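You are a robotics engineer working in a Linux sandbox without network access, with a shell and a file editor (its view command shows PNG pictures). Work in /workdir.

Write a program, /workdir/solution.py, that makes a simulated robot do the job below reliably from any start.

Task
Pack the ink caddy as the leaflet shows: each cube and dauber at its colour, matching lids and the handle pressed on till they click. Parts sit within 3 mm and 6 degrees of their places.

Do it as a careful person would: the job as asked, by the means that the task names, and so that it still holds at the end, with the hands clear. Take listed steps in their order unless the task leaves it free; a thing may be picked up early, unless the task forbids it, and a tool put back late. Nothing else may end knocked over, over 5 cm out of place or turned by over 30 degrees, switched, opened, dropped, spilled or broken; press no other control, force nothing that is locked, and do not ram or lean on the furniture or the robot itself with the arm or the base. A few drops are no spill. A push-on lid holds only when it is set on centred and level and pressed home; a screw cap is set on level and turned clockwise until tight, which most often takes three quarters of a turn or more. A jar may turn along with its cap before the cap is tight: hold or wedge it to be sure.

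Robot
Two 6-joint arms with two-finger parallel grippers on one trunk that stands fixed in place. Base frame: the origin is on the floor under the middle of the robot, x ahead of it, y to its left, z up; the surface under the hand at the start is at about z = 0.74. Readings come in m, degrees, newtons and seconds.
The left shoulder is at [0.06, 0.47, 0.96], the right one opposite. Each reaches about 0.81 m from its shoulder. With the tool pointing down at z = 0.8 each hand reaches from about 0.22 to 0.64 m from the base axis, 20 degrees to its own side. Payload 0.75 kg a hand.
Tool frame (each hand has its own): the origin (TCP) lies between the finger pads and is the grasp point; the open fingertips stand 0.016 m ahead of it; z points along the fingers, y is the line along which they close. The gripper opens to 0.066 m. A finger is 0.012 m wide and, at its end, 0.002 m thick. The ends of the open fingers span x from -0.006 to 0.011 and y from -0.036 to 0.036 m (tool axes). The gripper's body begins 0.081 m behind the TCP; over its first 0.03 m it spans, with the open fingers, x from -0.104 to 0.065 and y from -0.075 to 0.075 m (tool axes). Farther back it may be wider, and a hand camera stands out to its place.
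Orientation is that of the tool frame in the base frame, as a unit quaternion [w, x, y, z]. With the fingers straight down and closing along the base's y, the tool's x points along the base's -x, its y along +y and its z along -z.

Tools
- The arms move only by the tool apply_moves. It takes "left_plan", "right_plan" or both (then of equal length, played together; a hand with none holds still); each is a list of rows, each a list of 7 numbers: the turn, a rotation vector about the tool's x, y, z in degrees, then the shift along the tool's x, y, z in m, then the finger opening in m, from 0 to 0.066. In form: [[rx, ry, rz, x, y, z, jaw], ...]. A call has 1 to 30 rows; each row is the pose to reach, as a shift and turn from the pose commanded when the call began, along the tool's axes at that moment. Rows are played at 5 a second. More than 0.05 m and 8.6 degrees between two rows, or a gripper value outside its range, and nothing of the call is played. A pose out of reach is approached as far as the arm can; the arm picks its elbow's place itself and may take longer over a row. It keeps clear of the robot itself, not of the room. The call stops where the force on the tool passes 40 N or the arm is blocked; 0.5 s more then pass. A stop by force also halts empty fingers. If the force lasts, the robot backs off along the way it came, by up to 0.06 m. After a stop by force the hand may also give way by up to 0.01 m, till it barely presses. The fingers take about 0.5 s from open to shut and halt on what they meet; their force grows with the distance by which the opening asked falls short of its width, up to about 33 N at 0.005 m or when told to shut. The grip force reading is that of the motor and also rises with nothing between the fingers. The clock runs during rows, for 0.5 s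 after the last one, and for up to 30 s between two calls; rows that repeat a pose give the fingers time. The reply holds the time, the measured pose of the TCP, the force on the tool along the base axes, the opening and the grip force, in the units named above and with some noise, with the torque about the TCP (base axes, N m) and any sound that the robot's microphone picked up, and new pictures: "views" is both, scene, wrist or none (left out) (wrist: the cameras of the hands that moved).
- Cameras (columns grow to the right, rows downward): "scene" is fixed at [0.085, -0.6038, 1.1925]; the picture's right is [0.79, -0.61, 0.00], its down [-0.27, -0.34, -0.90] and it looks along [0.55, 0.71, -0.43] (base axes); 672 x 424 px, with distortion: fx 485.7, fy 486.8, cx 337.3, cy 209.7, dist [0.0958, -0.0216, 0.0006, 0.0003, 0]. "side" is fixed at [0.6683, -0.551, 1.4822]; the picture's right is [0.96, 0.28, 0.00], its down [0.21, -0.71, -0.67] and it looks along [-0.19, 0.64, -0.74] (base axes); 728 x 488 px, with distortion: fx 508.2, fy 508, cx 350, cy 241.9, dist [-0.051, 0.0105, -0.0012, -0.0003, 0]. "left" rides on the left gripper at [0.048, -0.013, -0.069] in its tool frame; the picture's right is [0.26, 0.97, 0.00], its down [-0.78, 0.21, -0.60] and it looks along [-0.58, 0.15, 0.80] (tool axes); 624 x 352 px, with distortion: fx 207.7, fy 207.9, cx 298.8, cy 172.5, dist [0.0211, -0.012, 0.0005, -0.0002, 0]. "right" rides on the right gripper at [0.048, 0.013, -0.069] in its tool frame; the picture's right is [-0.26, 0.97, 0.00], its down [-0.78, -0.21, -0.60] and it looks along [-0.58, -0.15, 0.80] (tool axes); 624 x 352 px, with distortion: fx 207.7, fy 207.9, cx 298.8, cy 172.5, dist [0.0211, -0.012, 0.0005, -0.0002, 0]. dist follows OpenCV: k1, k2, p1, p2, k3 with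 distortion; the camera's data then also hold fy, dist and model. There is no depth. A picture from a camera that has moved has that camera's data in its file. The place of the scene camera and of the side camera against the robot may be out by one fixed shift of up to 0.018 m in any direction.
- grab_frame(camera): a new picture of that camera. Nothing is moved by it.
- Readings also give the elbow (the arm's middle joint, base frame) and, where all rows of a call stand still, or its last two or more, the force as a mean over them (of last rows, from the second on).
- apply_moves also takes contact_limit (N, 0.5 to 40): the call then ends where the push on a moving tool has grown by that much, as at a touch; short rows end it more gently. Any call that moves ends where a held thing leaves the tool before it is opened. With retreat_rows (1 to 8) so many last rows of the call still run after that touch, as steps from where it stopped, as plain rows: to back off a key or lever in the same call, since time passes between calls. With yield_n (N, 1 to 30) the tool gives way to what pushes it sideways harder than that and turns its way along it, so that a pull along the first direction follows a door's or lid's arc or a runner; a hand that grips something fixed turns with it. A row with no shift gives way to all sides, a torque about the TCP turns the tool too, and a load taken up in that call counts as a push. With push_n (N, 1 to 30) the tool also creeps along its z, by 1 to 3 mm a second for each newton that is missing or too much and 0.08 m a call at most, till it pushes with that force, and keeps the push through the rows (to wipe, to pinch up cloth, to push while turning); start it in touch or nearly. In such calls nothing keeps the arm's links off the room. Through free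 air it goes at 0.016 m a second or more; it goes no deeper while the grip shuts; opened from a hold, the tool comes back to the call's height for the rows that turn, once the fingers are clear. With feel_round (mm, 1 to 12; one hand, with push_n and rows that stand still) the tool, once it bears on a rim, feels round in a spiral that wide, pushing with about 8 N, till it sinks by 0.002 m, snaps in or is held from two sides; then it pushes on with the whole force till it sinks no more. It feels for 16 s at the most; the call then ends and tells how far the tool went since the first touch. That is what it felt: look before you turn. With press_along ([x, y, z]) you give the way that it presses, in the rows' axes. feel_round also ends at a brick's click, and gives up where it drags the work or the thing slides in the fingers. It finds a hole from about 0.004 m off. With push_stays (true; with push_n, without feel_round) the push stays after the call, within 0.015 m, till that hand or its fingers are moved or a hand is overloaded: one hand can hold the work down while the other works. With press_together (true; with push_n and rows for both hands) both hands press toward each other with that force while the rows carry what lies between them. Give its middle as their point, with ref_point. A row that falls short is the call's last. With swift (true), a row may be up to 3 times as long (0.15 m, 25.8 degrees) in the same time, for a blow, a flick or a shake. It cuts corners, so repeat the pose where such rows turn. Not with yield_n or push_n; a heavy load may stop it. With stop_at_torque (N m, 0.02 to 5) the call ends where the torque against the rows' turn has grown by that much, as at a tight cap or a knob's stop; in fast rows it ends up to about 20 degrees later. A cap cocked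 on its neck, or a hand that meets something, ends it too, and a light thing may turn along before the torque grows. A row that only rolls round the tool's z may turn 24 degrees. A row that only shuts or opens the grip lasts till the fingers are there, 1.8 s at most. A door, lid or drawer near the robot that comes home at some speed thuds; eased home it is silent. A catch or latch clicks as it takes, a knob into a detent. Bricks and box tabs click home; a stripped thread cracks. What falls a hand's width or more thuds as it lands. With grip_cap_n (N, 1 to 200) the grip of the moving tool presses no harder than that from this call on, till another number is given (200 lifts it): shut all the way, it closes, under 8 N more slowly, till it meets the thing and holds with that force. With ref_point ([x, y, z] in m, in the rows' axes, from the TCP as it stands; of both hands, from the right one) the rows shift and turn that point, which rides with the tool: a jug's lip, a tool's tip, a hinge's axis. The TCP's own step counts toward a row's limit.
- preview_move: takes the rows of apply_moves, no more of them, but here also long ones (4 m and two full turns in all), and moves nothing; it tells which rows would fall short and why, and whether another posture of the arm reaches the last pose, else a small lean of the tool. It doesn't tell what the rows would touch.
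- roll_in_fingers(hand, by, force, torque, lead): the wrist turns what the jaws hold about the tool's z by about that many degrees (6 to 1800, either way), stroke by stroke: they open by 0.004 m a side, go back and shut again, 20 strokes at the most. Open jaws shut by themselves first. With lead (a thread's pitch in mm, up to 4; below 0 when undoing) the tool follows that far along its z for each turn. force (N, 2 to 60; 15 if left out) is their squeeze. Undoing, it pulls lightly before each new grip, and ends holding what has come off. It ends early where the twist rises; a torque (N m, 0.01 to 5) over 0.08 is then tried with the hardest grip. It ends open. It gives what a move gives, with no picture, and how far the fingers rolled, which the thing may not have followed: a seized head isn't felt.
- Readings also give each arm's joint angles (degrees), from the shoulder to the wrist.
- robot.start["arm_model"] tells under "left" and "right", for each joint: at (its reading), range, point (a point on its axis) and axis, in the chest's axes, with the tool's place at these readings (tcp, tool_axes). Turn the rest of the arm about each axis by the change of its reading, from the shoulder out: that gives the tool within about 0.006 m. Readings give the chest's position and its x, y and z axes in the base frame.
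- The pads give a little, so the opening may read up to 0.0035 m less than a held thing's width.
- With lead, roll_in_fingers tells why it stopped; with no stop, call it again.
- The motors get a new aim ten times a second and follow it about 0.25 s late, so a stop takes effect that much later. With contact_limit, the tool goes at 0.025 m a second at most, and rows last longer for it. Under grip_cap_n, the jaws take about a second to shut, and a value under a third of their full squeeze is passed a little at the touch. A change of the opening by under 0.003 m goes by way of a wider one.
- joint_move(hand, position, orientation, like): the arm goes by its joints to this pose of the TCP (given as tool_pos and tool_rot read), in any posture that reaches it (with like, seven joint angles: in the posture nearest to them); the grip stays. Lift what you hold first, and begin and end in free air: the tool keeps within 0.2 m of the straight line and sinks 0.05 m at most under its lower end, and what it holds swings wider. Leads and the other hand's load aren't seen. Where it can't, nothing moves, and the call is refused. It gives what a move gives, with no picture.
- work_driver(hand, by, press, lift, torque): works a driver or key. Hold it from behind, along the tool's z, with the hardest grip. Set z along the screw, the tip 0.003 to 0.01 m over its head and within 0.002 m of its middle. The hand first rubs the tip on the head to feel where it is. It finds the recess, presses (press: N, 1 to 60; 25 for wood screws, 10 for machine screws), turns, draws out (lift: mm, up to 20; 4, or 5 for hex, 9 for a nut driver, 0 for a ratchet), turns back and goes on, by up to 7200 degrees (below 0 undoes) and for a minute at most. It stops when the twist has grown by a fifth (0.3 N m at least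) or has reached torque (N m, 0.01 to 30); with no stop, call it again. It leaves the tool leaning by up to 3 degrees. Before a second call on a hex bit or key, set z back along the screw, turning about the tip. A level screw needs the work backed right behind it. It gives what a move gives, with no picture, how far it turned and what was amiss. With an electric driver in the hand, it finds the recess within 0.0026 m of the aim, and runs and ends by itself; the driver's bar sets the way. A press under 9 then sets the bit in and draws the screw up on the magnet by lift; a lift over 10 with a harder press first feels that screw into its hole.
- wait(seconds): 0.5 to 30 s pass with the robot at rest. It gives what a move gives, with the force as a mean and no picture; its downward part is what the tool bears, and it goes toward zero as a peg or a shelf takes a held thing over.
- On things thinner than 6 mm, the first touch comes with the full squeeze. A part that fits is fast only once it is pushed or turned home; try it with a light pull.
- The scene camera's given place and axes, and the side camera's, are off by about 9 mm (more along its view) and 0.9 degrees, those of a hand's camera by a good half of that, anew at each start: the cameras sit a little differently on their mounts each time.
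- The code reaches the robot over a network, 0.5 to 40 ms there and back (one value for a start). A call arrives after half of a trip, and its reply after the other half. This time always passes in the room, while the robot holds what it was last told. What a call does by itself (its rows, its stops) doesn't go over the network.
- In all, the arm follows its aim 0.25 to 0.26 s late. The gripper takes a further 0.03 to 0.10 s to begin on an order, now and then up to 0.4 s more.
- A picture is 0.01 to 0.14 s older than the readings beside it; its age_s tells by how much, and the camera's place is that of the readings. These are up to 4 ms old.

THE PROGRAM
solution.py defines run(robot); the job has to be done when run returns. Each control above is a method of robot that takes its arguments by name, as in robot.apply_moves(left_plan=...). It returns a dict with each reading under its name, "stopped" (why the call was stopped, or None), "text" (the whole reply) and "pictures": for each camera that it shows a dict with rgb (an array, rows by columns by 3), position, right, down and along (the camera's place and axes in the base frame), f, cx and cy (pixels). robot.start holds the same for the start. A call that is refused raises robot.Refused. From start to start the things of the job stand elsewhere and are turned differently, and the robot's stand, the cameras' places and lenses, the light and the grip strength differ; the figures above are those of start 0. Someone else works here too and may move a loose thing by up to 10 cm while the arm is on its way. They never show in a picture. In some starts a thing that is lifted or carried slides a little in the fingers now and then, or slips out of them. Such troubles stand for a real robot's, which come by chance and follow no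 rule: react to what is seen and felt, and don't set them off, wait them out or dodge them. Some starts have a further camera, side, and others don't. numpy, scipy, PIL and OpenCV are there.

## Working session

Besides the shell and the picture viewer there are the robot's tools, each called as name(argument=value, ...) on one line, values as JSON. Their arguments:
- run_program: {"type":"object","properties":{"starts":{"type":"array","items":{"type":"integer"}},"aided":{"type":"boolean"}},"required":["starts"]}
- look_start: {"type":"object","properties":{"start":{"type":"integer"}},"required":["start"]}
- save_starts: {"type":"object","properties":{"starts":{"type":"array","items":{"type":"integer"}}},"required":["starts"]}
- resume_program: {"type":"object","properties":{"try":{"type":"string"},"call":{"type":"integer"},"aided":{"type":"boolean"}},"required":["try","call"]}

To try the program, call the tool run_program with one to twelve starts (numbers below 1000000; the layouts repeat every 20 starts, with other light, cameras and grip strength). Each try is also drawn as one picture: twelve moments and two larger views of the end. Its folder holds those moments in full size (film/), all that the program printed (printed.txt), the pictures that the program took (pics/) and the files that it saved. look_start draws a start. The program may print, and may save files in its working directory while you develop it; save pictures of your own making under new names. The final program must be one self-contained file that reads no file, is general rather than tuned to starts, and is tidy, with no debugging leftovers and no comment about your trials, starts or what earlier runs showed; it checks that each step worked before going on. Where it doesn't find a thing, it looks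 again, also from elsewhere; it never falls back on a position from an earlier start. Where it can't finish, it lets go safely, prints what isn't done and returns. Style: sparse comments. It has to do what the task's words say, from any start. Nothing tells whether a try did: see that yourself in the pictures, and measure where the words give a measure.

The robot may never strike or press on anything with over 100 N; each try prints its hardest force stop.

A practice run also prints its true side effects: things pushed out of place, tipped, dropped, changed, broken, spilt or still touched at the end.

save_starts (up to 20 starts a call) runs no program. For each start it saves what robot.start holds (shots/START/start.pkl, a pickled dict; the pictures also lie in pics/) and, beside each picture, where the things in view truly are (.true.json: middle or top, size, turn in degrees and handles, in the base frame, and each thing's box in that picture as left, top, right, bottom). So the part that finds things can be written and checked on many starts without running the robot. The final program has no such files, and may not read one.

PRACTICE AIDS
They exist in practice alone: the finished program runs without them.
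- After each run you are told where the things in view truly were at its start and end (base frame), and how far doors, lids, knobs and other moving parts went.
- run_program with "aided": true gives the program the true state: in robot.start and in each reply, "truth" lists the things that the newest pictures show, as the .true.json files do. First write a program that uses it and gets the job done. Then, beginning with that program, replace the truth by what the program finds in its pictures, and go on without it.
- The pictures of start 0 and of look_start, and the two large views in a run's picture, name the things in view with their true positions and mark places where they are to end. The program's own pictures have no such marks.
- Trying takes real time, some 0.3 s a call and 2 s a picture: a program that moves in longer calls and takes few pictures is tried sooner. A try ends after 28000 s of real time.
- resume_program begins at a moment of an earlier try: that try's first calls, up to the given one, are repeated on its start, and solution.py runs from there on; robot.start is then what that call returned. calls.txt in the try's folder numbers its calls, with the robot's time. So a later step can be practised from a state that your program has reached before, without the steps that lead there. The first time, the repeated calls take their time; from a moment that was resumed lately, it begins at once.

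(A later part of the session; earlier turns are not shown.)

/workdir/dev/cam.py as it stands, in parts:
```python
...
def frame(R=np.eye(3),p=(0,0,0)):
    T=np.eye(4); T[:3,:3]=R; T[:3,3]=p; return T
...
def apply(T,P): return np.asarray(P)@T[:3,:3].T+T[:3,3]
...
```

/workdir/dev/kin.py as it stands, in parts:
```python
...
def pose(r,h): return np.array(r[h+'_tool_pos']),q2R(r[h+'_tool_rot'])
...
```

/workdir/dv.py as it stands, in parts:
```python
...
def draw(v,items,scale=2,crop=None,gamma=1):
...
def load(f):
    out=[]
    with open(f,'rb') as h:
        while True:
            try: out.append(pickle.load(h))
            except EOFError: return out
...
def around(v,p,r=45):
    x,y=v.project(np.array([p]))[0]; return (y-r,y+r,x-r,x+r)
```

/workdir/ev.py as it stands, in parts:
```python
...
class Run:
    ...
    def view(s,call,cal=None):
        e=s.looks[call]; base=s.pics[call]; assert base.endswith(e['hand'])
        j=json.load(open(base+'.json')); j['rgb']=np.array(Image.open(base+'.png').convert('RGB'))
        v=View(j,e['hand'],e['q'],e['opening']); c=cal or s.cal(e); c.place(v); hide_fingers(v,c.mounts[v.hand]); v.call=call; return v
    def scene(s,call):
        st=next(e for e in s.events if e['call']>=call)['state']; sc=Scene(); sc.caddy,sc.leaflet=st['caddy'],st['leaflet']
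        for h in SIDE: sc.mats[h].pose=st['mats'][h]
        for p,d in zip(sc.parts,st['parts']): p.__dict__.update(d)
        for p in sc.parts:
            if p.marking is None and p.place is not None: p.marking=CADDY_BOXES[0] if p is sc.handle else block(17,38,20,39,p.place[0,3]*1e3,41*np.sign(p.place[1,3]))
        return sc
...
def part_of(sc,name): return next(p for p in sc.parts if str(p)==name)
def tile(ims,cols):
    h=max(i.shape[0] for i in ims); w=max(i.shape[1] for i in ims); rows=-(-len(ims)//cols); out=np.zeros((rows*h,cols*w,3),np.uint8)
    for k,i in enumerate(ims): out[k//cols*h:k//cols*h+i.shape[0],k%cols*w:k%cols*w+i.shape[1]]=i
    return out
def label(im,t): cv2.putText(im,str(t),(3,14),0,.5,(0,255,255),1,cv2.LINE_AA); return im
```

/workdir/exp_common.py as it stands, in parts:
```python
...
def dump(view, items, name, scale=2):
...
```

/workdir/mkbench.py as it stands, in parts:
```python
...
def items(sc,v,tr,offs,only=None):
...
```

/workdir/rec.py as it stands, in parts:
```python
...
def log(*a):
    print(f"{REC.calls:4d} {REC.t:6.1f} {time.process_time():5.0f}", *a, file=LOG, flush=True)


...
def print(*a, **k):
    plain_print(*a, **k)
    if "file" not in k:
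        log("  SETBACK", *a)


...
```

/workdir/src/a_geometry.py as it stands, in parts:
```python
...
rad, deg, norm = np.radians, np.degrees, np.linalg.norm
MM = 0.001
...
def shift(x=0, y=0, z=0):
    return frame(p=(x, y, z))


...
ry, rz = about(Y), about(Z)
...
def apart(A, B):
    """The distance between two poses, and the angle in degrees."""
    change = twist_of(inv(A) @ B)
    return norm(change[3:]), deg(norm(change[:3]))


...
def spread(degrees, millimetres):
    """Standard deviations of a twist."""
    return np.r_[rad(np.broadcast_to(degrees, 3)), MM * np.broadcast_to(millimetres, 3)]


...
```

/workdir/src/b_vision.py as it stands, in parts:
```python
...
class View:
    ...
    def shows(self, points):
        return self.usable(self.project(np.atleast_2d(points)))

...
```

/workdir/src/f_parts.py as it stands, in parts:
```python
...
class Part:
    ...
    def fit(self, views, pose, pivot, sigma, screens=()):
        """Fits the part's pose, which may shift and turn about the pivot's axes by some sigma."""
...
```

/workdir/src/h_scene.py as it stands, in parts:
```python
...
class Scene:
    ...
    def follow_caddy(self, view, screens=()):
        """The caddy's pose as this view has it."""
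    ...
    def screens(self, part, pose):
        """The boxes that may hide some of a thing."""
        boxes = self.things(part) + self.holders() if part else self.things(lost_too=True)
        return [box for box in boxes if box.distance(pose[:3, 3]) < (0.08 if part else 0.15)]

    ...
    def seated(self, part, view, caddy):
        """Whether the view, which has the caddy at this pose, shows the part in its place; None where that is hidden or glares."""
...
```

```bash
cd /workdir && for s in 75 80 82; do echo == $s; awk '/INJECT/{n++} n>=('$s'==80?2:1)' runs/035_start$s/log.txt | grep -v "seatfit\|TEXT" | head -${N:-34} | cut -c1-210; done
```

```text
== 75
 140  276.3    24 INJECT yellow cube row 19 ['transfer', 'insert', 'hover', 'travel', 'play', 'send']
 140  282.8    24    HEARD None STOP injected drop
 141  283.6    24   SETBACK yellow cube, it has slipped out of the fingers
 145  288.6    24 advance yellow cube 2 caddy [329.8  24.7]
 210  453.8    34   found yellow cube [383.3 -34.3 774.1] err [4.3 0.7 0.1] tilt 90/94
 210  453.8    34   move yellow cube right pitch 97.5 open 46 from [383.3 -34.3 774.1] tilt 90 lean 7 to [ 340.  -310.   756.5] tilt 90 lean 8
 213  465.5    35     update  [ 0.1 -0.5 -0.7][-6.7 -0.  -0. ] err [ 3.5  1.2 -0. ] tilt 90/94 []
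 215  467.4    35     close 0.09 [ 0.2 -1.4 -0.5][-4.6  0.  -0. ] err [ 3.2  0.5 -0.2] tilt 90/94
 215  467.4    35   SETBACK yellow cube, it is not as it seemed
 219  472.6    35 advance yellow cube 3 caddy [329.8  24.7]
 244  538.6    41   found yellow cube [381.8 -34.1 774.7] err [2.8 0.9 0.7] tilt 90/94
 244  538.6    42   move yellow cube right pitch 97.5 open 46 from [381.8 -34.1 774.7] tilt 90 lean 7 to [ 340.  -310.   756.5] tilt 90 lean 8
 247  552.4    42     update  [ 0.3 -1.5  0.1][-5.2 -0.  -0. ] err [3.  0.3 0.4] tilt 90/94 []
 249  554.4    43     close 0.04 [-0.2 -0.6 -0.1][-2.6  0.1 -0. ] err [2.9 0.2 0.6] tilt 90/94
 249  554.4    43   SETBACK yellow cube, it is not as it seemed
 253  559.8    43 advance yellow cube 4 caddy [329.8  24.7]
 314  708.9    53   found yellow cube [382.7 -34.1 774. ] err [3.7 0.9 0. ] tilt 90/94
 314  708.9    53   move yellow cube right pitch 97.5 open 46 from [382.7 -34.1 774. ] tilt 90 lean 7 to [ 340.  -310.   756.5] tilt 90 lean 8
 317  720.2    54     update  [ 0.2 -0.4 -0.4][-1.3  0.  -0. ] err [ 3.4  0.6 -0.2] tilt 90/94 []
 319  722.1    54     close 0.12 [-0.2 -0.4 -0.1][-0.6  0.1 -0. ] err [3.4 0.3 0. ] tilt 90/94
 319  722.1    54   SETBACK yellow cube, it is not as it seemed
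 323  727.3    54 advance green cube 1 caddy [329.8  24.7]
 323  727.3    54   move green cube left pitch 7.5 open 46 from [538.3 206.8 758.9] tilt 0 lean 8 PACK lean 7
 326  738.9    55     update  [ 0.5 -0.5 -0.1][ 0.  -0.   0.5] err [ 3.8 -1.6 -0.2] tilt 0/0 []
 328  741.1    55     close 0.76 [-0.3 -0.4  0.5][ 0. -0. -0.] err [ 3.4 -1.3  0.3] tilt 0/0
 330  744.1    55     work miss [-1.4  0.7 -2.1] [-2.7, 2.0, 1.6]
 331  745.8    55     gripped 0.0317
 334  753.9    55     held 0.49 [-0.5  0.  -0.5][ 0.  -3.2  0. ]
 336  756.5    55     settled [ 0.   0.  -0.1]
 337  758.3    55     work [0.6 0.5 2.8][-4.5 -4.9 -0.1] [1.3, -1.2, 8.2]
 338  761.5    55     work [-0.1  1.   1. ][-0.  -0.1  0.3] [-3.4, 6.2, 13.5]
 342  765.5    55     packed green cube err [ 2.2 -0.5  0. ] tilt 0/0
 342  765.5    55 advance blue cube 1 caddy [328.9  25.8]
 342  765.5    55   move blue cube left pitch 7.5 open 46 from [510.  294.4 758.9] tilt 0 lean 8 PACK lean 7
== 80
 286  515.6    37 INJECT orange lid row 13 ['transfer', 'insert', 'hover', 'travel', 'play', 'send']
 286  520.8    37    HEARD None STOP injected drop
 287  521.5    37   SETBACK orange lid, it has slipped out of the fingers
 291  526.4    37 advance orange lid 2 caddy [326.1  27. ]
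 297  544.9    38   found orange lid [452.3  14.8 746.2] err [ 4.3 -0.2  1.2] tilt 180/180
 297  544.9    40   SETBACK orange lid, no way to take it
 301  552.5    40 advance orange lid 3 caddy [326.1  27. ]
 326  615.0    48   found orange lid [452.3  16.3 746.5] err [4.3 1.3 1.5] tilt 180/180
 326  615.0    50   SETBACK orange lid, no way to take it
 330  622.5    50 advance orange lid 4 caddy [326.1  27. ]
 334  628.2    52   found orange lid [451.8  15.4 746.7] err [3.8 0.4 1.7] tilt 180/180
 334  628.2    54   SETBACK orange lid, no way to take it
 338  635.9    54 advance yellow lid 1 caddy [326.1  27. ]
 338  635.9    54   move yellow lid right pitch 30.0 open 46 from [581.8 -82.1 753.1] tilt 19 lean 22 PACK lean 30
 340  639.1    55     update  [-0.4  1.3  1.5][0.2 0.9 0.3] err [2.9 1.4 2.1] tilt 19/18 []
 342  641.2    55     close 0.69 [ 0.5 -0.1 -0. ][0.4 0.2 0.4] err [3.4 1.5 2.1] tilt 19/18
 344  644.0    55     work miss [-0.2 -1.2 -0.5] [0.1, 0.9, 1.6]
 345  645.1    55     gripped 0.0324
 348  651.4    55     held 0.94 [-0.2  0.  -0.4][ 0.9 -1.3 -0.3]
 352  655.2    55     settled [ 1.1 -0.3  0.1]
 353  657.1    55     work [1.  1.1 1. ][ 0.1 -0.3  0. ] [-3.7, -6.9, 7.4]
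 354  658.5    55    HEARD snap STOP None
 354  658.5    55     work [ 0.5  0.7 -0.3][ 0.  -0.3 -0.1] [-1.9, -3.8, 15.7]
 357  662.2    55     packed yellow lid err [ 2.4  1.1 -0.3] tilt 0/0
 357  662.2    55 advance green lid 1 caddy [326.6  28.4]
 357  662.2    56   move green lid right pitch 7.5 open 46 from [ 452.4 -108.9  755.2] tilt 0 lean 8 PACK lean 7
 359  665.0    56     update  [-1.5  1.4  1.1][ 0.  -0.1 -0.4] err [3.6 1.1 2.3] tilt 0/0 []
 361  666.8    56     close 0.80 [-0.2  0.1 -0.3][-0.  -0.1  0.3] err [3.4 1.1 2. ] tilt 0/0
 363  669.4    56     work miss [-0.2 -0.7  0.8] [1.4, 1.2, 2.1]
 364  671.0    56     gripped 0.0319
 367  677.6    56     fit follow_caddy 0.92 80 [1.4 0.1 2.8][ 0.1  0.1 -0.1]
 367  677.6    56     held 0.76 [-1.4 -0.1 -2.2][ 0.  -0.5  0.1]
 370  681.0    56     settled [ 0.3 -0.4 -0.2]
 371  682.9    56     work [0.8 1.2 0.7][ 0.2  0.2 -0.2] [-2.8, -5.2, 7.4]
== 82
 122  234.9    24 INJECT orange cube row 25 ['transfer', 'insert', 'hover', 'travel', 'play', 'send']
 122  242.6    24    HEARD None STOP injected drop
 123  243.3    24   SETBACK orange cube, it has slipped out of the fingers
 127  248.3    24 advance orange cube 2 caddy [333.1   6.4]
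 183  384.4    28   SETBACK orange cube, it is not to be seen
 187  389.6    28 advance orange cube 3 caddy [333.1   6.4]
 244  528.1    32   SETBACK orange cube, it is not to be seen
 248  533.5    32 advance orange cube 4 caddy [333.1   6.4]
 308  685.2    36   SETBACK orange cube, it is not to be seen
 312  690.6    36 advance yellow cube 1 caddy [333.1   6.4]
 312  690.6    36   move yellow cube left pitch 22.5 open 46 from [428.4 259.2 754.8] tilt 26 lean -4 PACK lean 23
 315  700.7    37     update  [0.8 0.2 0.6][ 0.3  0.8 -0.1] err [ 1.3  3.1 -1. ] tilt 27/26 []
 317  702.5    37     close 0.66 [-0.5 -0.1  0.4][ 0.2 -0.5  1.7] err [ 1.6  3.2 -0.4] tilt 26/26
 319  705.4    37     work miss [-1.7  1.  -1.5] [-0.3, 1.6, 3.8]
 320  706.5    37     gripped 0.0317
 324  719.7    37     held 0.71 [ 0.1  0.2 -0.2][0.1 0.4 0.4]
 327  723.2    37     settled [ 0.1 -0.2  0.1]
 328  725.0    37     work [0.6 0.1 2.8][-4.6 -4.8 -0. ] [-1.0, 0.1, 7.9]
 329  728.1    37     work [-0.4  1.4  0.3][0.1 0.1 0. ] [-7.4, 11.6, 12.4]
 333  732.1    37     packed yellow cube err [3.8 2.9 0. ] tilt 0/0
 333  732.1    37 advance green cube 1 caddy [332.3   7.2]
 333  732.1    37   move green cube left pitch 7.5 open 46 from [536.8 263.5 759.9] tilt 0 lean 7 PACK lean 7
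 335  736.9    38     update  [-0.6 -0.3 -0.7][ 0.   0.1 -0. ] err [2.3 5.2 0.1] tilt 0/0 []
 337  738.8    38     close 0.89 [-0.1 -0.1 -0.1][-0.  -0.   0.1] err [2.2 5.1 0. ] tilt 0/0
 339  741.5    38     work miss [-0.3  0.4  0.1] [2.0, -0.2, 2.7]
 340  742.7    38     gripped 0.0318
 343  750.5    38     held 0.81 [-0.1  0.1 -0.2][-0.1 -1.  -0. ]
 344  752.1    38     settled [-0.2  0.5 -0.2]
 345  753.9    38     work [1.2 0.1 2.4][-4.6 -4.8  0. ] [-2.2, 5.2, 3.9]
 346  757.0    38     work [-0.2  1.7  0.2][ 0.3 -0.   0.3] [-3.6, 6.0, 9.3]
 350  761.0    38     packed green cube err [4.4 1.3 0. ] tilt 0/0
 350  761.0    38 advance blue cube 1 caddy [331.7   7.8]
 350  761.0    38   move blue cube left pitch 7.5 open 46 from [527.5 364.2 759.9] tilt 0 lean 7 PACK lean 7
 352  766.4    39     update  [-0.3 -0.4 -1.2][ 0.   0.1 -0.4] err [ 1.4  4.8 -0.2] tilt 0/0 []
```

```bash
cd /workdir && cat > z11.py <<'E'
from ev import *
# z11.py folder part calls...: crops round a part's place with the goal's edges
r=Run(sys.argv[1]); ims=[]
calls=list(map(int,sys.argv[3:]))
if len(calls)==2 and calls[1]<0: calls=[c for c,e in r.looks.items() if calls[0]<=c<=-calls[1]]
for c in calls:
    v=r.view(c); sc=r.scene(c); p=part_of(sc,sys.argv[2])
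    try: cad=sc.follow_caddy(v)
    except Exception: continue
    g=cad@p.place
    if not v.shows(g[:3,3])[0]: continue
    ims.append(label(draw(v,[(p.edges,g)],3,around(v,apply(g,p.height/2*Z),50),.8),f"{c} {r.looks[c]['by']}"))
cv2.imwrite('v/a.png',tile(ims[:24],6))
E
python z11.py 035_start81 "orange cube" 120 -240
```

```text
(no output)
```

View /workdir/v/a.png

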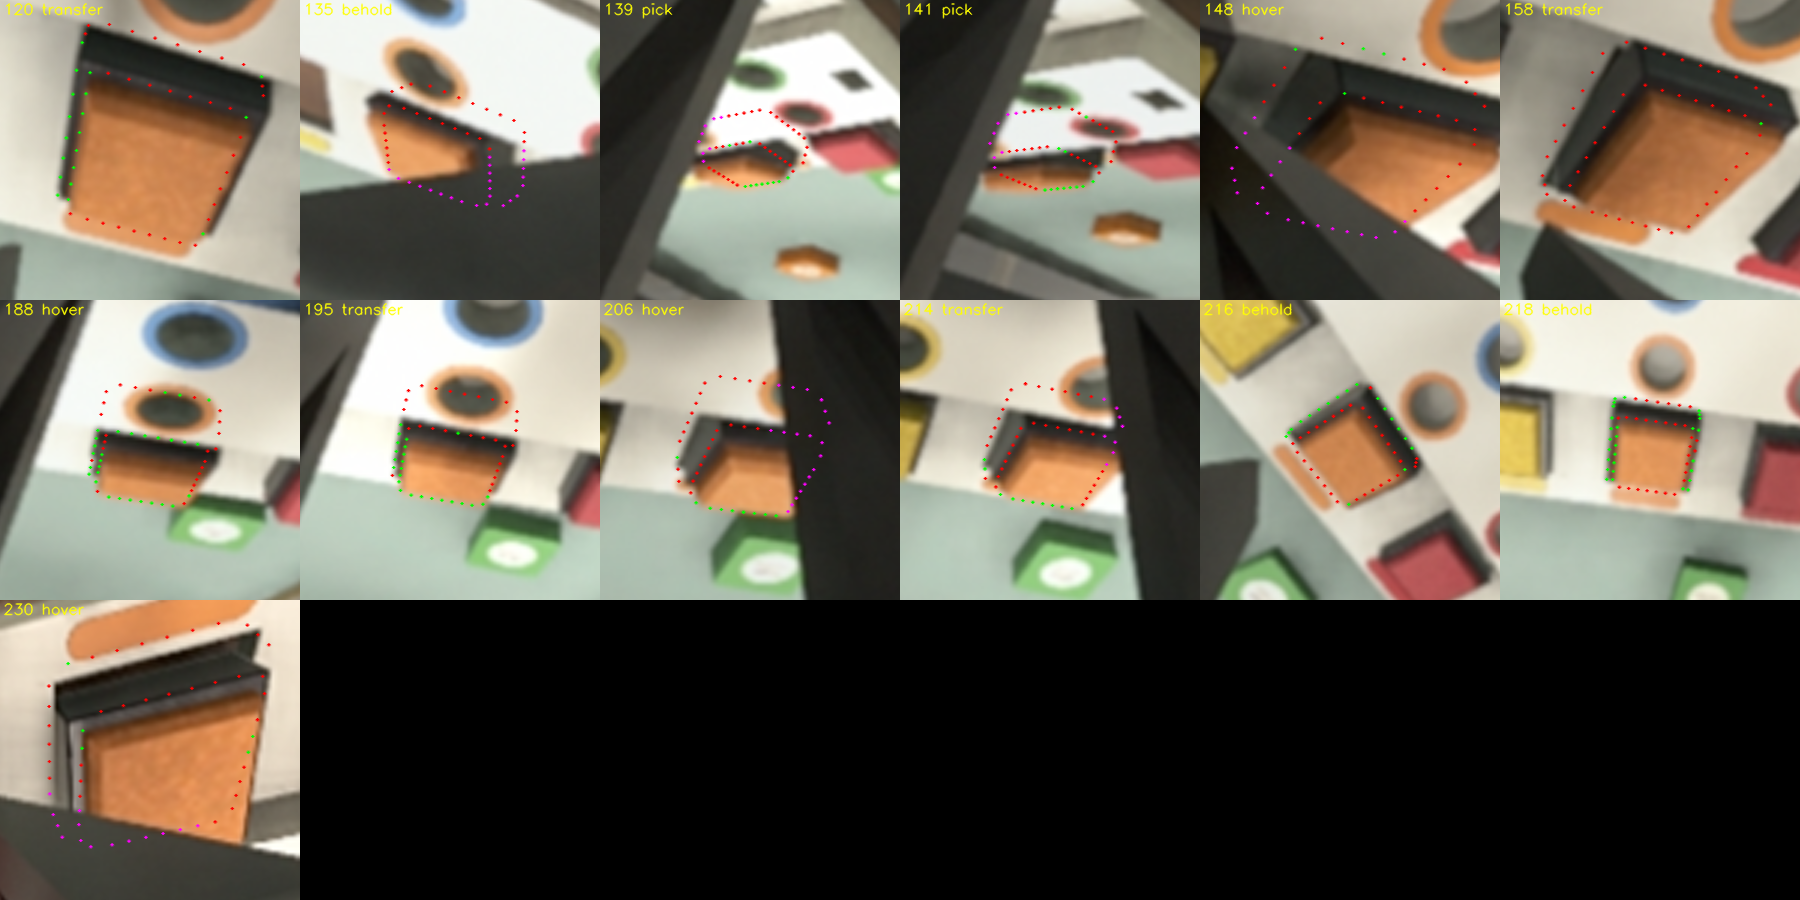

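```bash
cd /workdir && cp -r src src_ctx13 && cat > s1.py <<'E'
# collects the seat checks of a run: (view, scene, caddy) -> shares at the goal and at askew poses
from ev import *
def cube_askew():
    out=[]
    for h in range(0,360,90):
        for s in (2,5.5,9):
            t=np.arctan(6/(33.6-s))
            out.append(frame(rz(rad(h)))@frame(ry(-t),((s-16.5)*MM,0,0))@shift(16.5*MM)@frame(rz(rad(-h))))
    return np.array(out)
ASK={'cube':cube_askew()}
ASK['lid']=shift(z=-14.4*MM)@ASK['cube']@shift(z=14.4*MM)
ASK['dauber']=shift(z=6*MM)@frame(np.array([rz(rad(h))@ry(rad(10))@rz(rad(-h)) for h in range(0,360,45)]))@shift(z=-6*MM)
rows=[]
for folder in sys.argv[2:]:
    r=Run(folder); last=None
    for c,e in r.looks.items():
        if e['by'] not in('transfer','behold') or e['state']['parts'][0]['place'] is None: continue
        sc=r.scene(c)
        cand=[p for p in sc.parts[:-1] if p.packed or (e['by']=='transfer' and p.lost and p.pose is not None)]
        if e['by']=='transfer': cand=[p for p in cand if not p.packed]
        cand=[p for p in cand if not(p in sc.cubes and sc.lids[sc.cubes.index(p)].packed)]
        if not cand: continue
        v=r.view(c)
        if norm(v.pose[:2,3]-sc.caddy[:2,3])>.16: continue
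        try: cad=sc.follow_caddy(v)
        except Exception: continue
        for p in cand:
            kind=str(p).split()[1]; t=e['truth'].get(str(p)) or e['truth'].get(p.colour+' cube')
            if t is None: continue
            verdict=sc.seated(p,v,cad)
            if verdict is None: continue
            goal=cad@p.place; screens=sc.screens(p,goal)
            f0=p.fit([v],goal,goal,spread(2.5,2),screens)
            g=p.fit([v],goal,goal,spread(.7,.6),screens)
            fs=[p.fit([v],goal@A,goal@A,spread(.7,.6),screens) for A in ASK[kind]]
            k=np.argmax([f.share for f in fs])
            rows.append(dict(folder=folder,call=c,by=e['by'],part=str(p),kind=kind,tilt=t['tilt'],verdict=verdict,loose=f0.share,goal=g.share,ask=fs[k].share,k=k,off=apart(goal,g.pose),aoff=apart(goal@ASK[kind][k],fs[k].pose),dist=norm(v.pose[:3,3]-goal[:3,3])))
pickle.dump(rows,open(sys.argv[1],'wb'))
E
export OMP_NUM_THREADS=1; time (python s1.py v/s1a.pkl 035_start81 035_start83 035_start74 035_start76 & python s1.py v/s1b.pkl 035_start85 035_start77 035_start78 035_start79 035_start84; wait)
cat > s2.py <<'E'
import pickle,numpy as np
np.set_printoptions(precision=2,suppress=True,linewidth=200)
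R=pickle.load(open('v/s1a.pkl','rb'))+pickle.load(open('v/s1b.pkl','rb'))
for kind in ('cube','lid','dauber'):
  for by in ('transfer','behold'):
    G=[r for r in R if r['kind']==kind and r['tilt']<3 and r['by']==by and r['verdict']]; B=[r for r in R if r['kind']==kind and r['tilt']>=6 and r['by']==by]
    if G: print(kind,by,'good',len(G),'goal',np.percentile([r['goal'] for r in G],[0,5,25,50]),'goal-ask',np.percentile([r['goal']-r['ask'] for r in G],[0,2,5,10,25,50]), 'false',sum(r['kind']==kind and r['tilt']<3 and r['by']==by and not r['verdict'] for r in R))
    for r in B[:30]: print('    bad',r['folder'],r['call'],r['part'],r['tilt'],r['verdict'],f"loose {r['loose']:.2f} goal {r['goal']:.2f} ask {r['ask']:.2f} k {r['k']} dist {r['dist']:.2f}")
E
python s2.py
```

```text
cube transfer good 51 goal [0.65 0.67 0.75 0.8 ] goal-ask [-0.06  0.02  0.03  0.05  0.09  0.17] false 0
    bad 035_start81 120 orange cube 13 True loose 0.66 goal 0.51 ask 0.83 k 4 dist 0.14
cube behold good 118 goal [0.41 0.53 0.62 0.73] goal-ask [-0.22 -0.16 -0.14 -0.12 -0.05  0.02] false 14
    bad 035_start81 216 orange cube 13 True loose 0.65 goal 0.45 ask 0.77 k 4 dist 0.25
    bad 035_start81 218 orange cube 13 True loose 0.72 goal 0.54 ask 0.78 k 4 dist 0.26
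    bad 035_start85 203 purple cube 13 True loose 0.84 goal 0.45 ask 0.74 k 4 dist 0.23
    bad 035_start85 329 purple cube 13 True loose 0.52 goal 0.32 ask 0.68 k 4 dist 0.27
    bad 035_start85 384 purple cube 13 False loose 0.67 goal 0.00 ask 0.53 k 4 dist 0.26
    bad 035_start85 386 purple cube 13 False loose 0.63 goal 0.21 ask 0.74 k 4 dist 0.24
lid behold good 632 goal [0.37 0.57 0.68 0.78] goal-ask [-0.26 -0.12 -0.06 -0.02  0.04  0.11] false 10
    bad 035_start81 361 orange lid 12 True loose 0.67 goal 0.60 ask 0.66 k 1 dist 0.24
    bad 035_start81 493 orange lid 12 True loose 0.81 goal 0.65 ask 0.87 k 4 dist 0.26
    bad 035_start81 495 orange lid 12 True loose 0.73 goal 0.52 ask 0.79 k 3 dist 0.20
    bad 035_start81 575 orange lid 12 True loose 0.78 goal 0.66 ask 0.71 k 4 dist 0.23
    bad 035_start81 577 orange lid 12 True loose 0.84 goal 0.75 ask 0.94 k 4 dist 0.24
    bad 035_start81 580 orange lid 12 True loose 0.62 goal 0.58 ask 0.63 k 1 dist 0.23
    bad 035_start81 602 orange lid 12 True loose 0.80 goal 0.78 ask 0.83 k 1 dist 0.25
    bad 035_start81 604 orange lid 12 True loose 0.74 goal 0.72 ask 0.72 k 1 dist 0.22
    bad 035_start81 678 orange lid 12 True loose 0.60 goal 0.53 ask 0.61 k 1 dist 0.23
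    bad 035_start81 680 orange lid 12 True loose 0.89 goal 0.86 ask 0.84 k 1 dist 0.22
    bad 035_start81 683 orange lid 12 True loose 0.85 goal 0.71 ask 0.73 k 4 dist 0.23
    bad 035_start85 515 purple lid 14 True loose 0.69 goal 0.28 ask 0.94 k 4 dist 0.23
    bad 035_start85 570 purple lid 14 True loose 0.75 goal 0.50 ask 0.87 k 4 dist 0.27
    bad 035_start85 629 purple lid 13 True loose 0.78 goal 0.52 ask 0.89 k 4 dist 0.26
    bad 035_start85 683 purple lid 13 True loose 0.78 goal 0.50 ask 0.92 k 4 dist 0.26
    bad 035_start85 778 purple lid 13 True loose 0.66 goal 0.58 ask 0.76 k 4 dist 0.23
dauber transfer good 54 goal [0.42 0.47 0.56 0.6 ] goal-ask [0.09 0.11 0.15 0.18 0.23 0.31] false 0
dauber behold good 212 goal [0.   0.36 0.48 0.55] goal-ask [-0.08 -0.    0.04  0.1   0.19  0.27] false 20
    bad 035_start83 562 red dauber 10 False loose 0.55 goal 0.00 ask 0.61 k 6 dist 0.26
    bad 035_start83 562 orange dauber 11 False loose 0.30 goal 0.21 ask 0.67 k 6 dist 0.25
    bad 035_start83 562 yellow dauber 11 False loose 0.25 goal 0.16 ask 0.79 k 6 dist 0.24
    bad 035_start83 562 green dauber 11 False loose 0.17 goal 0.14 ask 0.59 k 2 dist 0.26
    bad 035_start83 562 blue dauber 11 False loose 0.00 goal 0.00 ask 0.69 k 2 dist 0.24
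    bad 035_start83 564 red dauber 10 False loose 0.46 goal 0.00 ask 0.52 k 6 dist 0.26
    bad 035_start83 564 yellow dauber 11 False loose 0.36 goal 0.29 ask 0.66 k 6 dist 0.23
    bad 035_start83 564 green dauber 11 False loose 0.71 goal 0.09 ask 0.65 k 2 dist 0.25
    bad 035_start83 564 purple dauber 11 False loose 0.35 goal 0.00 ask 0.68 k 2 dist 0.22
    bad 035_start83 618 green dauber 10 True loose 0.71 goal 0.00 ask 0.73 k 2 dist 0.24
    bad 035_start83 618 blue dauber 10 False loose 0.22 goal 0.00 ask 0.73 k 2 dist 0.22
    bad 035_start83 618 purple dauber 10 False loose 0.00 goal 0.00 ask 0.71 k 2 dist 0.22
    bad 035_start83 620 green dauber 10 False loose 0.15 goal 0.13 ask 0.61 k 2 dist 0.24
    bad 035_start83 620 blue dauber 10 False loose 0.29 goal 0.00 ask 0.45 k 2 dist 0.22
    bad 035_start83 620 purple dauber 10 False loose 0.30 goal 0.00 ask 0.50 k 2 dist 0.22
    bad 035_start83 623 red dauber 10 False loose 0.65 goal 0.11 ask 0.64 k 6 dist 0.26
    bad 035_start83 623 orange dauber 9 False loose 0.11 goal 0.13 ask 0.52 k 6 dist 0.24
    bad 035_start83 623 yellow dauber 7 False loose 0.31 goal 0.19 ask 0.36 k 5 dist 0.23
    bad 035_start83 625 red dauber 10 False loose 0.00 goal 0.12 ask 0.56 k 6 dist 0.25
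    bad 035_start83 625 orange dauber 9 False loose 0.33 goal 0.25 ask 0.48 k 6 dist 0.24
    bad 035_start83 625 yellow dauber 7 False loose 0.39 goal 0.25 ask 0.32 k 6 dist 0.24
    bad 035_start83 627 red dauber 10 False loose 0.34 goal 0.22 ask 0.54 k 6 dist 0.25
    bad 035_start83 627 orange dauber 9 False loose 0.37 goal 0.28 ask 0.41 k 6 dist 0.26
    bad 035_start83 627 yellow dauber 7 True loose 0.58 goal 0.16 ask 0.39 k 6 dist 0.27
    bad 035_start83 630 green dauber 10 False loose 0.15 goal 0.00 ask 0.59 k 2 dist 0.23
    bad 035_start83 630 blue dauber 10 False loose 0.37 goal 0.18 ask 0.51 k 2 dist 0.22
    bad 035_start83 633 red dauber 10 False loose 0.37 goal 0.17 ask 0.53 k 6 dist 0.25
    bad 035_start83 633 orange dauber 9 False loose 0.44 goal 0.22 ask 0.38 k 6 dist 0.27
    bad 035_start83 636 green dauber 10 False loose 0.39 goal 0.22 ask 0.59 k 2 dist 0.22
    bad 035_start83 636 blue dauber 10 False loose 0.24 goal 0.20 ask 0.71 k 2 dist 0.23
real	1m42.306s
user	3m2.165s
sys	0m1.382s
```

```bash
cd /workdir && cat > st2.py <<'E'
import glob,re,numpy as np,sys
num=lambda s:[float(x) for x in re.findall(r'-?\d+\.?\d*',s)]
for f in sorted(sum([glob.glob(f'runs/{r}_*/log.txt') for r in sys.argv[1:]],[])):
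    on=False; out=''
    for l in open(f):
        w=l.split()
        if len(w)<4: continue
        if w[3]=='move':
            on=w[4]=='handle' and 'PACK' in l
            if on: out+=f"\n{f.split('/')[1][:3]}_{f.split('/')[1][9:]} {w[5][0]} p{w[7]}"
        if not on: continue
        if w[3]=='settled': out+=' |'
        if w[3]=='work' and w[4]!='miss': n=num(l[l.index('['):]); out+=' (%.1f %.1f %.1f)'%tuple(n[:3])
        if w[3]=='HEARD': out+=' '+w[4]
        if w[3] in('SETBACK','INJECT'): out+=' '+w[3][:3]
    print(out,end='')
E
python st2.py 027 028 033 034 035
```

```text
027_22 r p22.5 | (-1.1 0.3 6.0) snap (-0.4 -0.3 1.1) SET
027_29 r p15.0 | (-2.0 0.8 5.7) snap (-0.4 -0.5 0.9) SET
027_30 r p15.0 | (-1.5 2.0 5.0) snap (-0.2 -0.7 0.5) SET
027_34 r p15.0 | (-0.3 0.4 9.0) snap (0.2 -0.2 -0.4) SET
027_47 r p22.5 | (-1.2 0.9 6.3) snap (-0.6 -0.1 0.8) SET
027_51 r p15.0 | (-1.8 -1.4 6.2) snap (0.0 0.0 0.8) SET
027_55 r p15.0 | (-0.9 0.9 6.5) snap (-0.9 -0.0 -1.3) SET
027_56 r p15.0 SET
027_56 r p15.0 | (-1.5 0.6 9.6) (-5.8 -0.8 4.9) (-8.1 -1.6 1.6) (-9.7 -1.2 0.2) (-9.8 -0.7 -0.3) | (-3.0 3.2 5.7) (-6.5 0.9 1.3) (-7.8 1.0 0.2) (-9.4 1.3 -1.0) (-10.0 2.1 -1.4) | SET
027_56 r p15.0 SET
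027_56 r p15.0 | (4.2 1.0 11.9) | (3.9 1.0 13.7) | (2.9 1.8 12.5) SET
027_56 r p15.0 SET
027_56 r p15.0 | (-1.9 0.9 5.8) snap (-1.0 0.3 1.2) SET SET SET SET SET SET SET SET SET SET SET SET
027_58 r p22.5 | (-1.2 1.6 8.3) snap (-0.9 0.3 -1.6) SET
028_39 r p15.0 | (-1.2 1.4 8.1) snap (-1.2 0.7 -1.9) SET
028_40 r p15.0 | (-1.1 1.5 6.1) snap (-0.6 -0.4 0.6) SET
028_41 r p22.5 | (-3.8 -0.3 10.6) | (-1.0 -1.1 6.2) snap (0.3 -0.9 0.9) SET
028_42 r p22.5 | (-1.1 0.8 6.6) snap (-0.9 0.3 -1.1) SET
028_43 r p15.0 | (-1.4 -0.6 9.9) (-4.6 2.2 4.4) snap pop | (-3.8 -1.3 6.8) (-5.1 0.7 4.0) | (1.1 -1.1 10.9) | (0.2 -0.8 10.9) | (0.8 0.6 10.7) | (-1.1 -1.1 10.4) SET
028_43 r p7.5 | (-2.9 -1.1 8.0) (-4.9 0.7 4.3) (-4.7 0.5 4.2) (-4.9 0.1 4.0) snap (0.4 -0.3 -2.7) SET
028_44 r p15.0 | (-1.7 -1.9 4.3) snap (-0.9 -0.4 0.7) SET
028_45 r p15.0 | (-0.9 0.7 6.2) snap (-1.0 0.2 -1.9) SET
028_46 r p15.0 | (-1.0 -1.1 6.5) snap (0.5 -1.1 -0.6) SET
028_48 r p7.5 | (-0.7 -1.3 8.2) snap (-0.2 0.1 -1.5) SET
028_53 r p15.0 | (-1.5 1.0 9.6) snap (-2.1 0.3 -1.7) SET
028_56 r p15.0 | (-1.4 0.4 7.6) snap (-0.6 -0.4 1.0) SET
028_59 r p15.0 | (-1.4 1.1 6.6) snap (-1.6 0.8 -1.7) SET
033_60 r p15.0 | (-0.9 0.6 6.2) snap (-0.1 1.1 -1.4) SET
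033_61 r p22.5 | (-1.2 -0.3 7.2) snap (0.1 -0.1 -2.1) SET
033_62 r p22.5 | (-1.1 1.2 7.9) snap (-0.6 0.8 -1.3) SET
033_63 r p15.0 | (-0.5 -1.8 8.8) snap (-0.0 -0.3 -3.0) SET
033_64 r p15.0 | (-0.9 -1.0 8.7) snap (0.5 0.4 -1.6) SET
033_65 r p15.0 None SET SET SET SET SET SET SET SET SET
033_66 r p15.0 | (-0.6 -0.7 7.9) snap (-0.1 -0.8 -1.0) SET
033_67 r p22.5 | (-1.0 0.9 7.6) snap (-0.7 0.6 -1.5) SET
033_68 r p7.5 | (-0.7 -1.2 5.4) snap (0.1 -0.7 -1.6) SET
033_69 r p15.0 | (-1.3 1.3 8.2) snap (-1.1 0.7 -1.7) SET
033_70 r p15.0 | (-0.6 2.4 10.0) | (-1.3 1.0 8.2) snap (-0.7 0.4 -1.9) SET
033_73 r p15.0 | (-1.2 2.4 9.4) (4.1 3.3 4.9) (5.1 5.0 3.3) | (-1.2 2.1 9.7) (-0.0 -0.7 9.0) (0.2 0.1 8.2) (-0.2 1.7 5.2) (-5.0 7.7 -5.1) | (-2.2 0.6 4.9) snap (-2.9 0.4 -1.9) SET
034_20 r p15.0 | INJ None SET
034_20 r p7.5 | (-0.5 0.9 8.8) snap (0.3 -0.1 -0.2) SET
034_21 r p22.5 INJ None SET
034_21 r p7.5 | (-0.7 -0.8 6.9) snap (0.1 -0.4 -0.3) SET
034_22 r p22.5 INJ None SET None SET | snap SET
034_23 r p15.0 INJ None SET
034_23 r p15.0 | (0.3 -3.0 11.5) | (-0.5 -0.9 6.6) snap (0.1 0.1 -0.9) SET
034_24 r p15.0 INJ None SET
034_24 r p7.5 | (-3.0 0.5 11.5) | (-0.8 -0.1 5.8) snap (-0.5 0.3 -0.7) SET
034_25 r p15.0 | (-1.0 0.7 8.7) snap (-0.6 0.5 -0.8) SET
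034_26 r p15.0 | (-0.6 -0.8 8.9) INJ None SET
034_26 r p7.5 | (-0.4 -1.4 6.8) snap (0.5 -0.2 -0.5) SET
034_27 r p22.5 | INJ None SET
034_27 r p7.5 | (-1.1 0.6 6.6) snap (-0.7 0.3 -0.5) SET
034_29 r p15.0 | (-1.4 1.4 5.9) snap (0.0 0.3 -0.4) SET
034_30 r p15.0 INJ None SET
034_30 l p15.0 | (-1.3 -0.1 7.2) snap (-0.7 -0.0 -0.7) SET
034_31 r p15.0 | (-1.0 -1.0 5.8) snap (0.1 -0.2 -0.4) SET
035_74 r p15.0 | (-2.0 2.0 4.3) snap (0.1 0.3 -1.0) SET
035_76 r p15.0 | (-0.5 0.7 7.0) snap (-0.4 0.6 -0.4) SET
035_77 r p22.5 | (-1.0 1.2 8.8) snap (-0.2 0.2 -0.8) SET
035_78 r p22.5 SET None
035_78 r p22.5 | (-1.0 1.0 6.2) snap (-0.4 0.1 -0.6) SET
035_79 r p15.0 | (-1.8 1.3 4.7) snap (0.1 0.0 -1.0) SET
035_81 r p22.5 INJ None SET
035_81 r p15.0 SET
035_81 r p7.5 SET SET
035_81 r p7.5 | (-1.5 -1.7 3.7) snap (0.2 -0.6 -0.7) SET
035_83 r p15.0 | (-1.5 -0.9 9.7) (-4.9 0.0 4.8) (-4.4 0.7 4.5) (-4.2 0.4 3.4) (-4.6 -4.7 -7.3) snap pop | SET
035_83 l p7.5 | (-0.9 0.1 8.7) snap (0.3 0.5 -0.6) SET
035_84 r p15.0 | (-1.1 -0.7 8.6) snap (-0.1 0.2 -0.7) SET
```

```bash
cd /workdir && cat > z12.py <<'E'
from ev import *
# z12.py (folder part first last)...: crops round the true place of a part
ims=[]; a=sys.argv[1:]
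for folder,name,lo,hi in zip(a[::4],a[1::4],a[2::4],a[3::4]):
    r=Run(folder); n=0
    for c,e in r.looks.items():
        t=e['truth'].get(name)
        if int(lo)<=c<=int(hi) and t and n<12:
            v=r.view(c); p=np.array(t['centre'])+[.003,0,0]
            if v.shows(p)[0] and norm(v.pose[:3,3]-p)<.33:
                n+=1; ims.append(label(draw(v,[],3,around(v,p,50),.8),f"{c} {e['by']} t{t['tilt']}"))
cv2.imwrite('v/a.png',tile(ims,6))
E
python z12.py 035_start82 "orange cube" 127 250 035_start75 "yellow cube" 145 260
```

```text
(no output)
```

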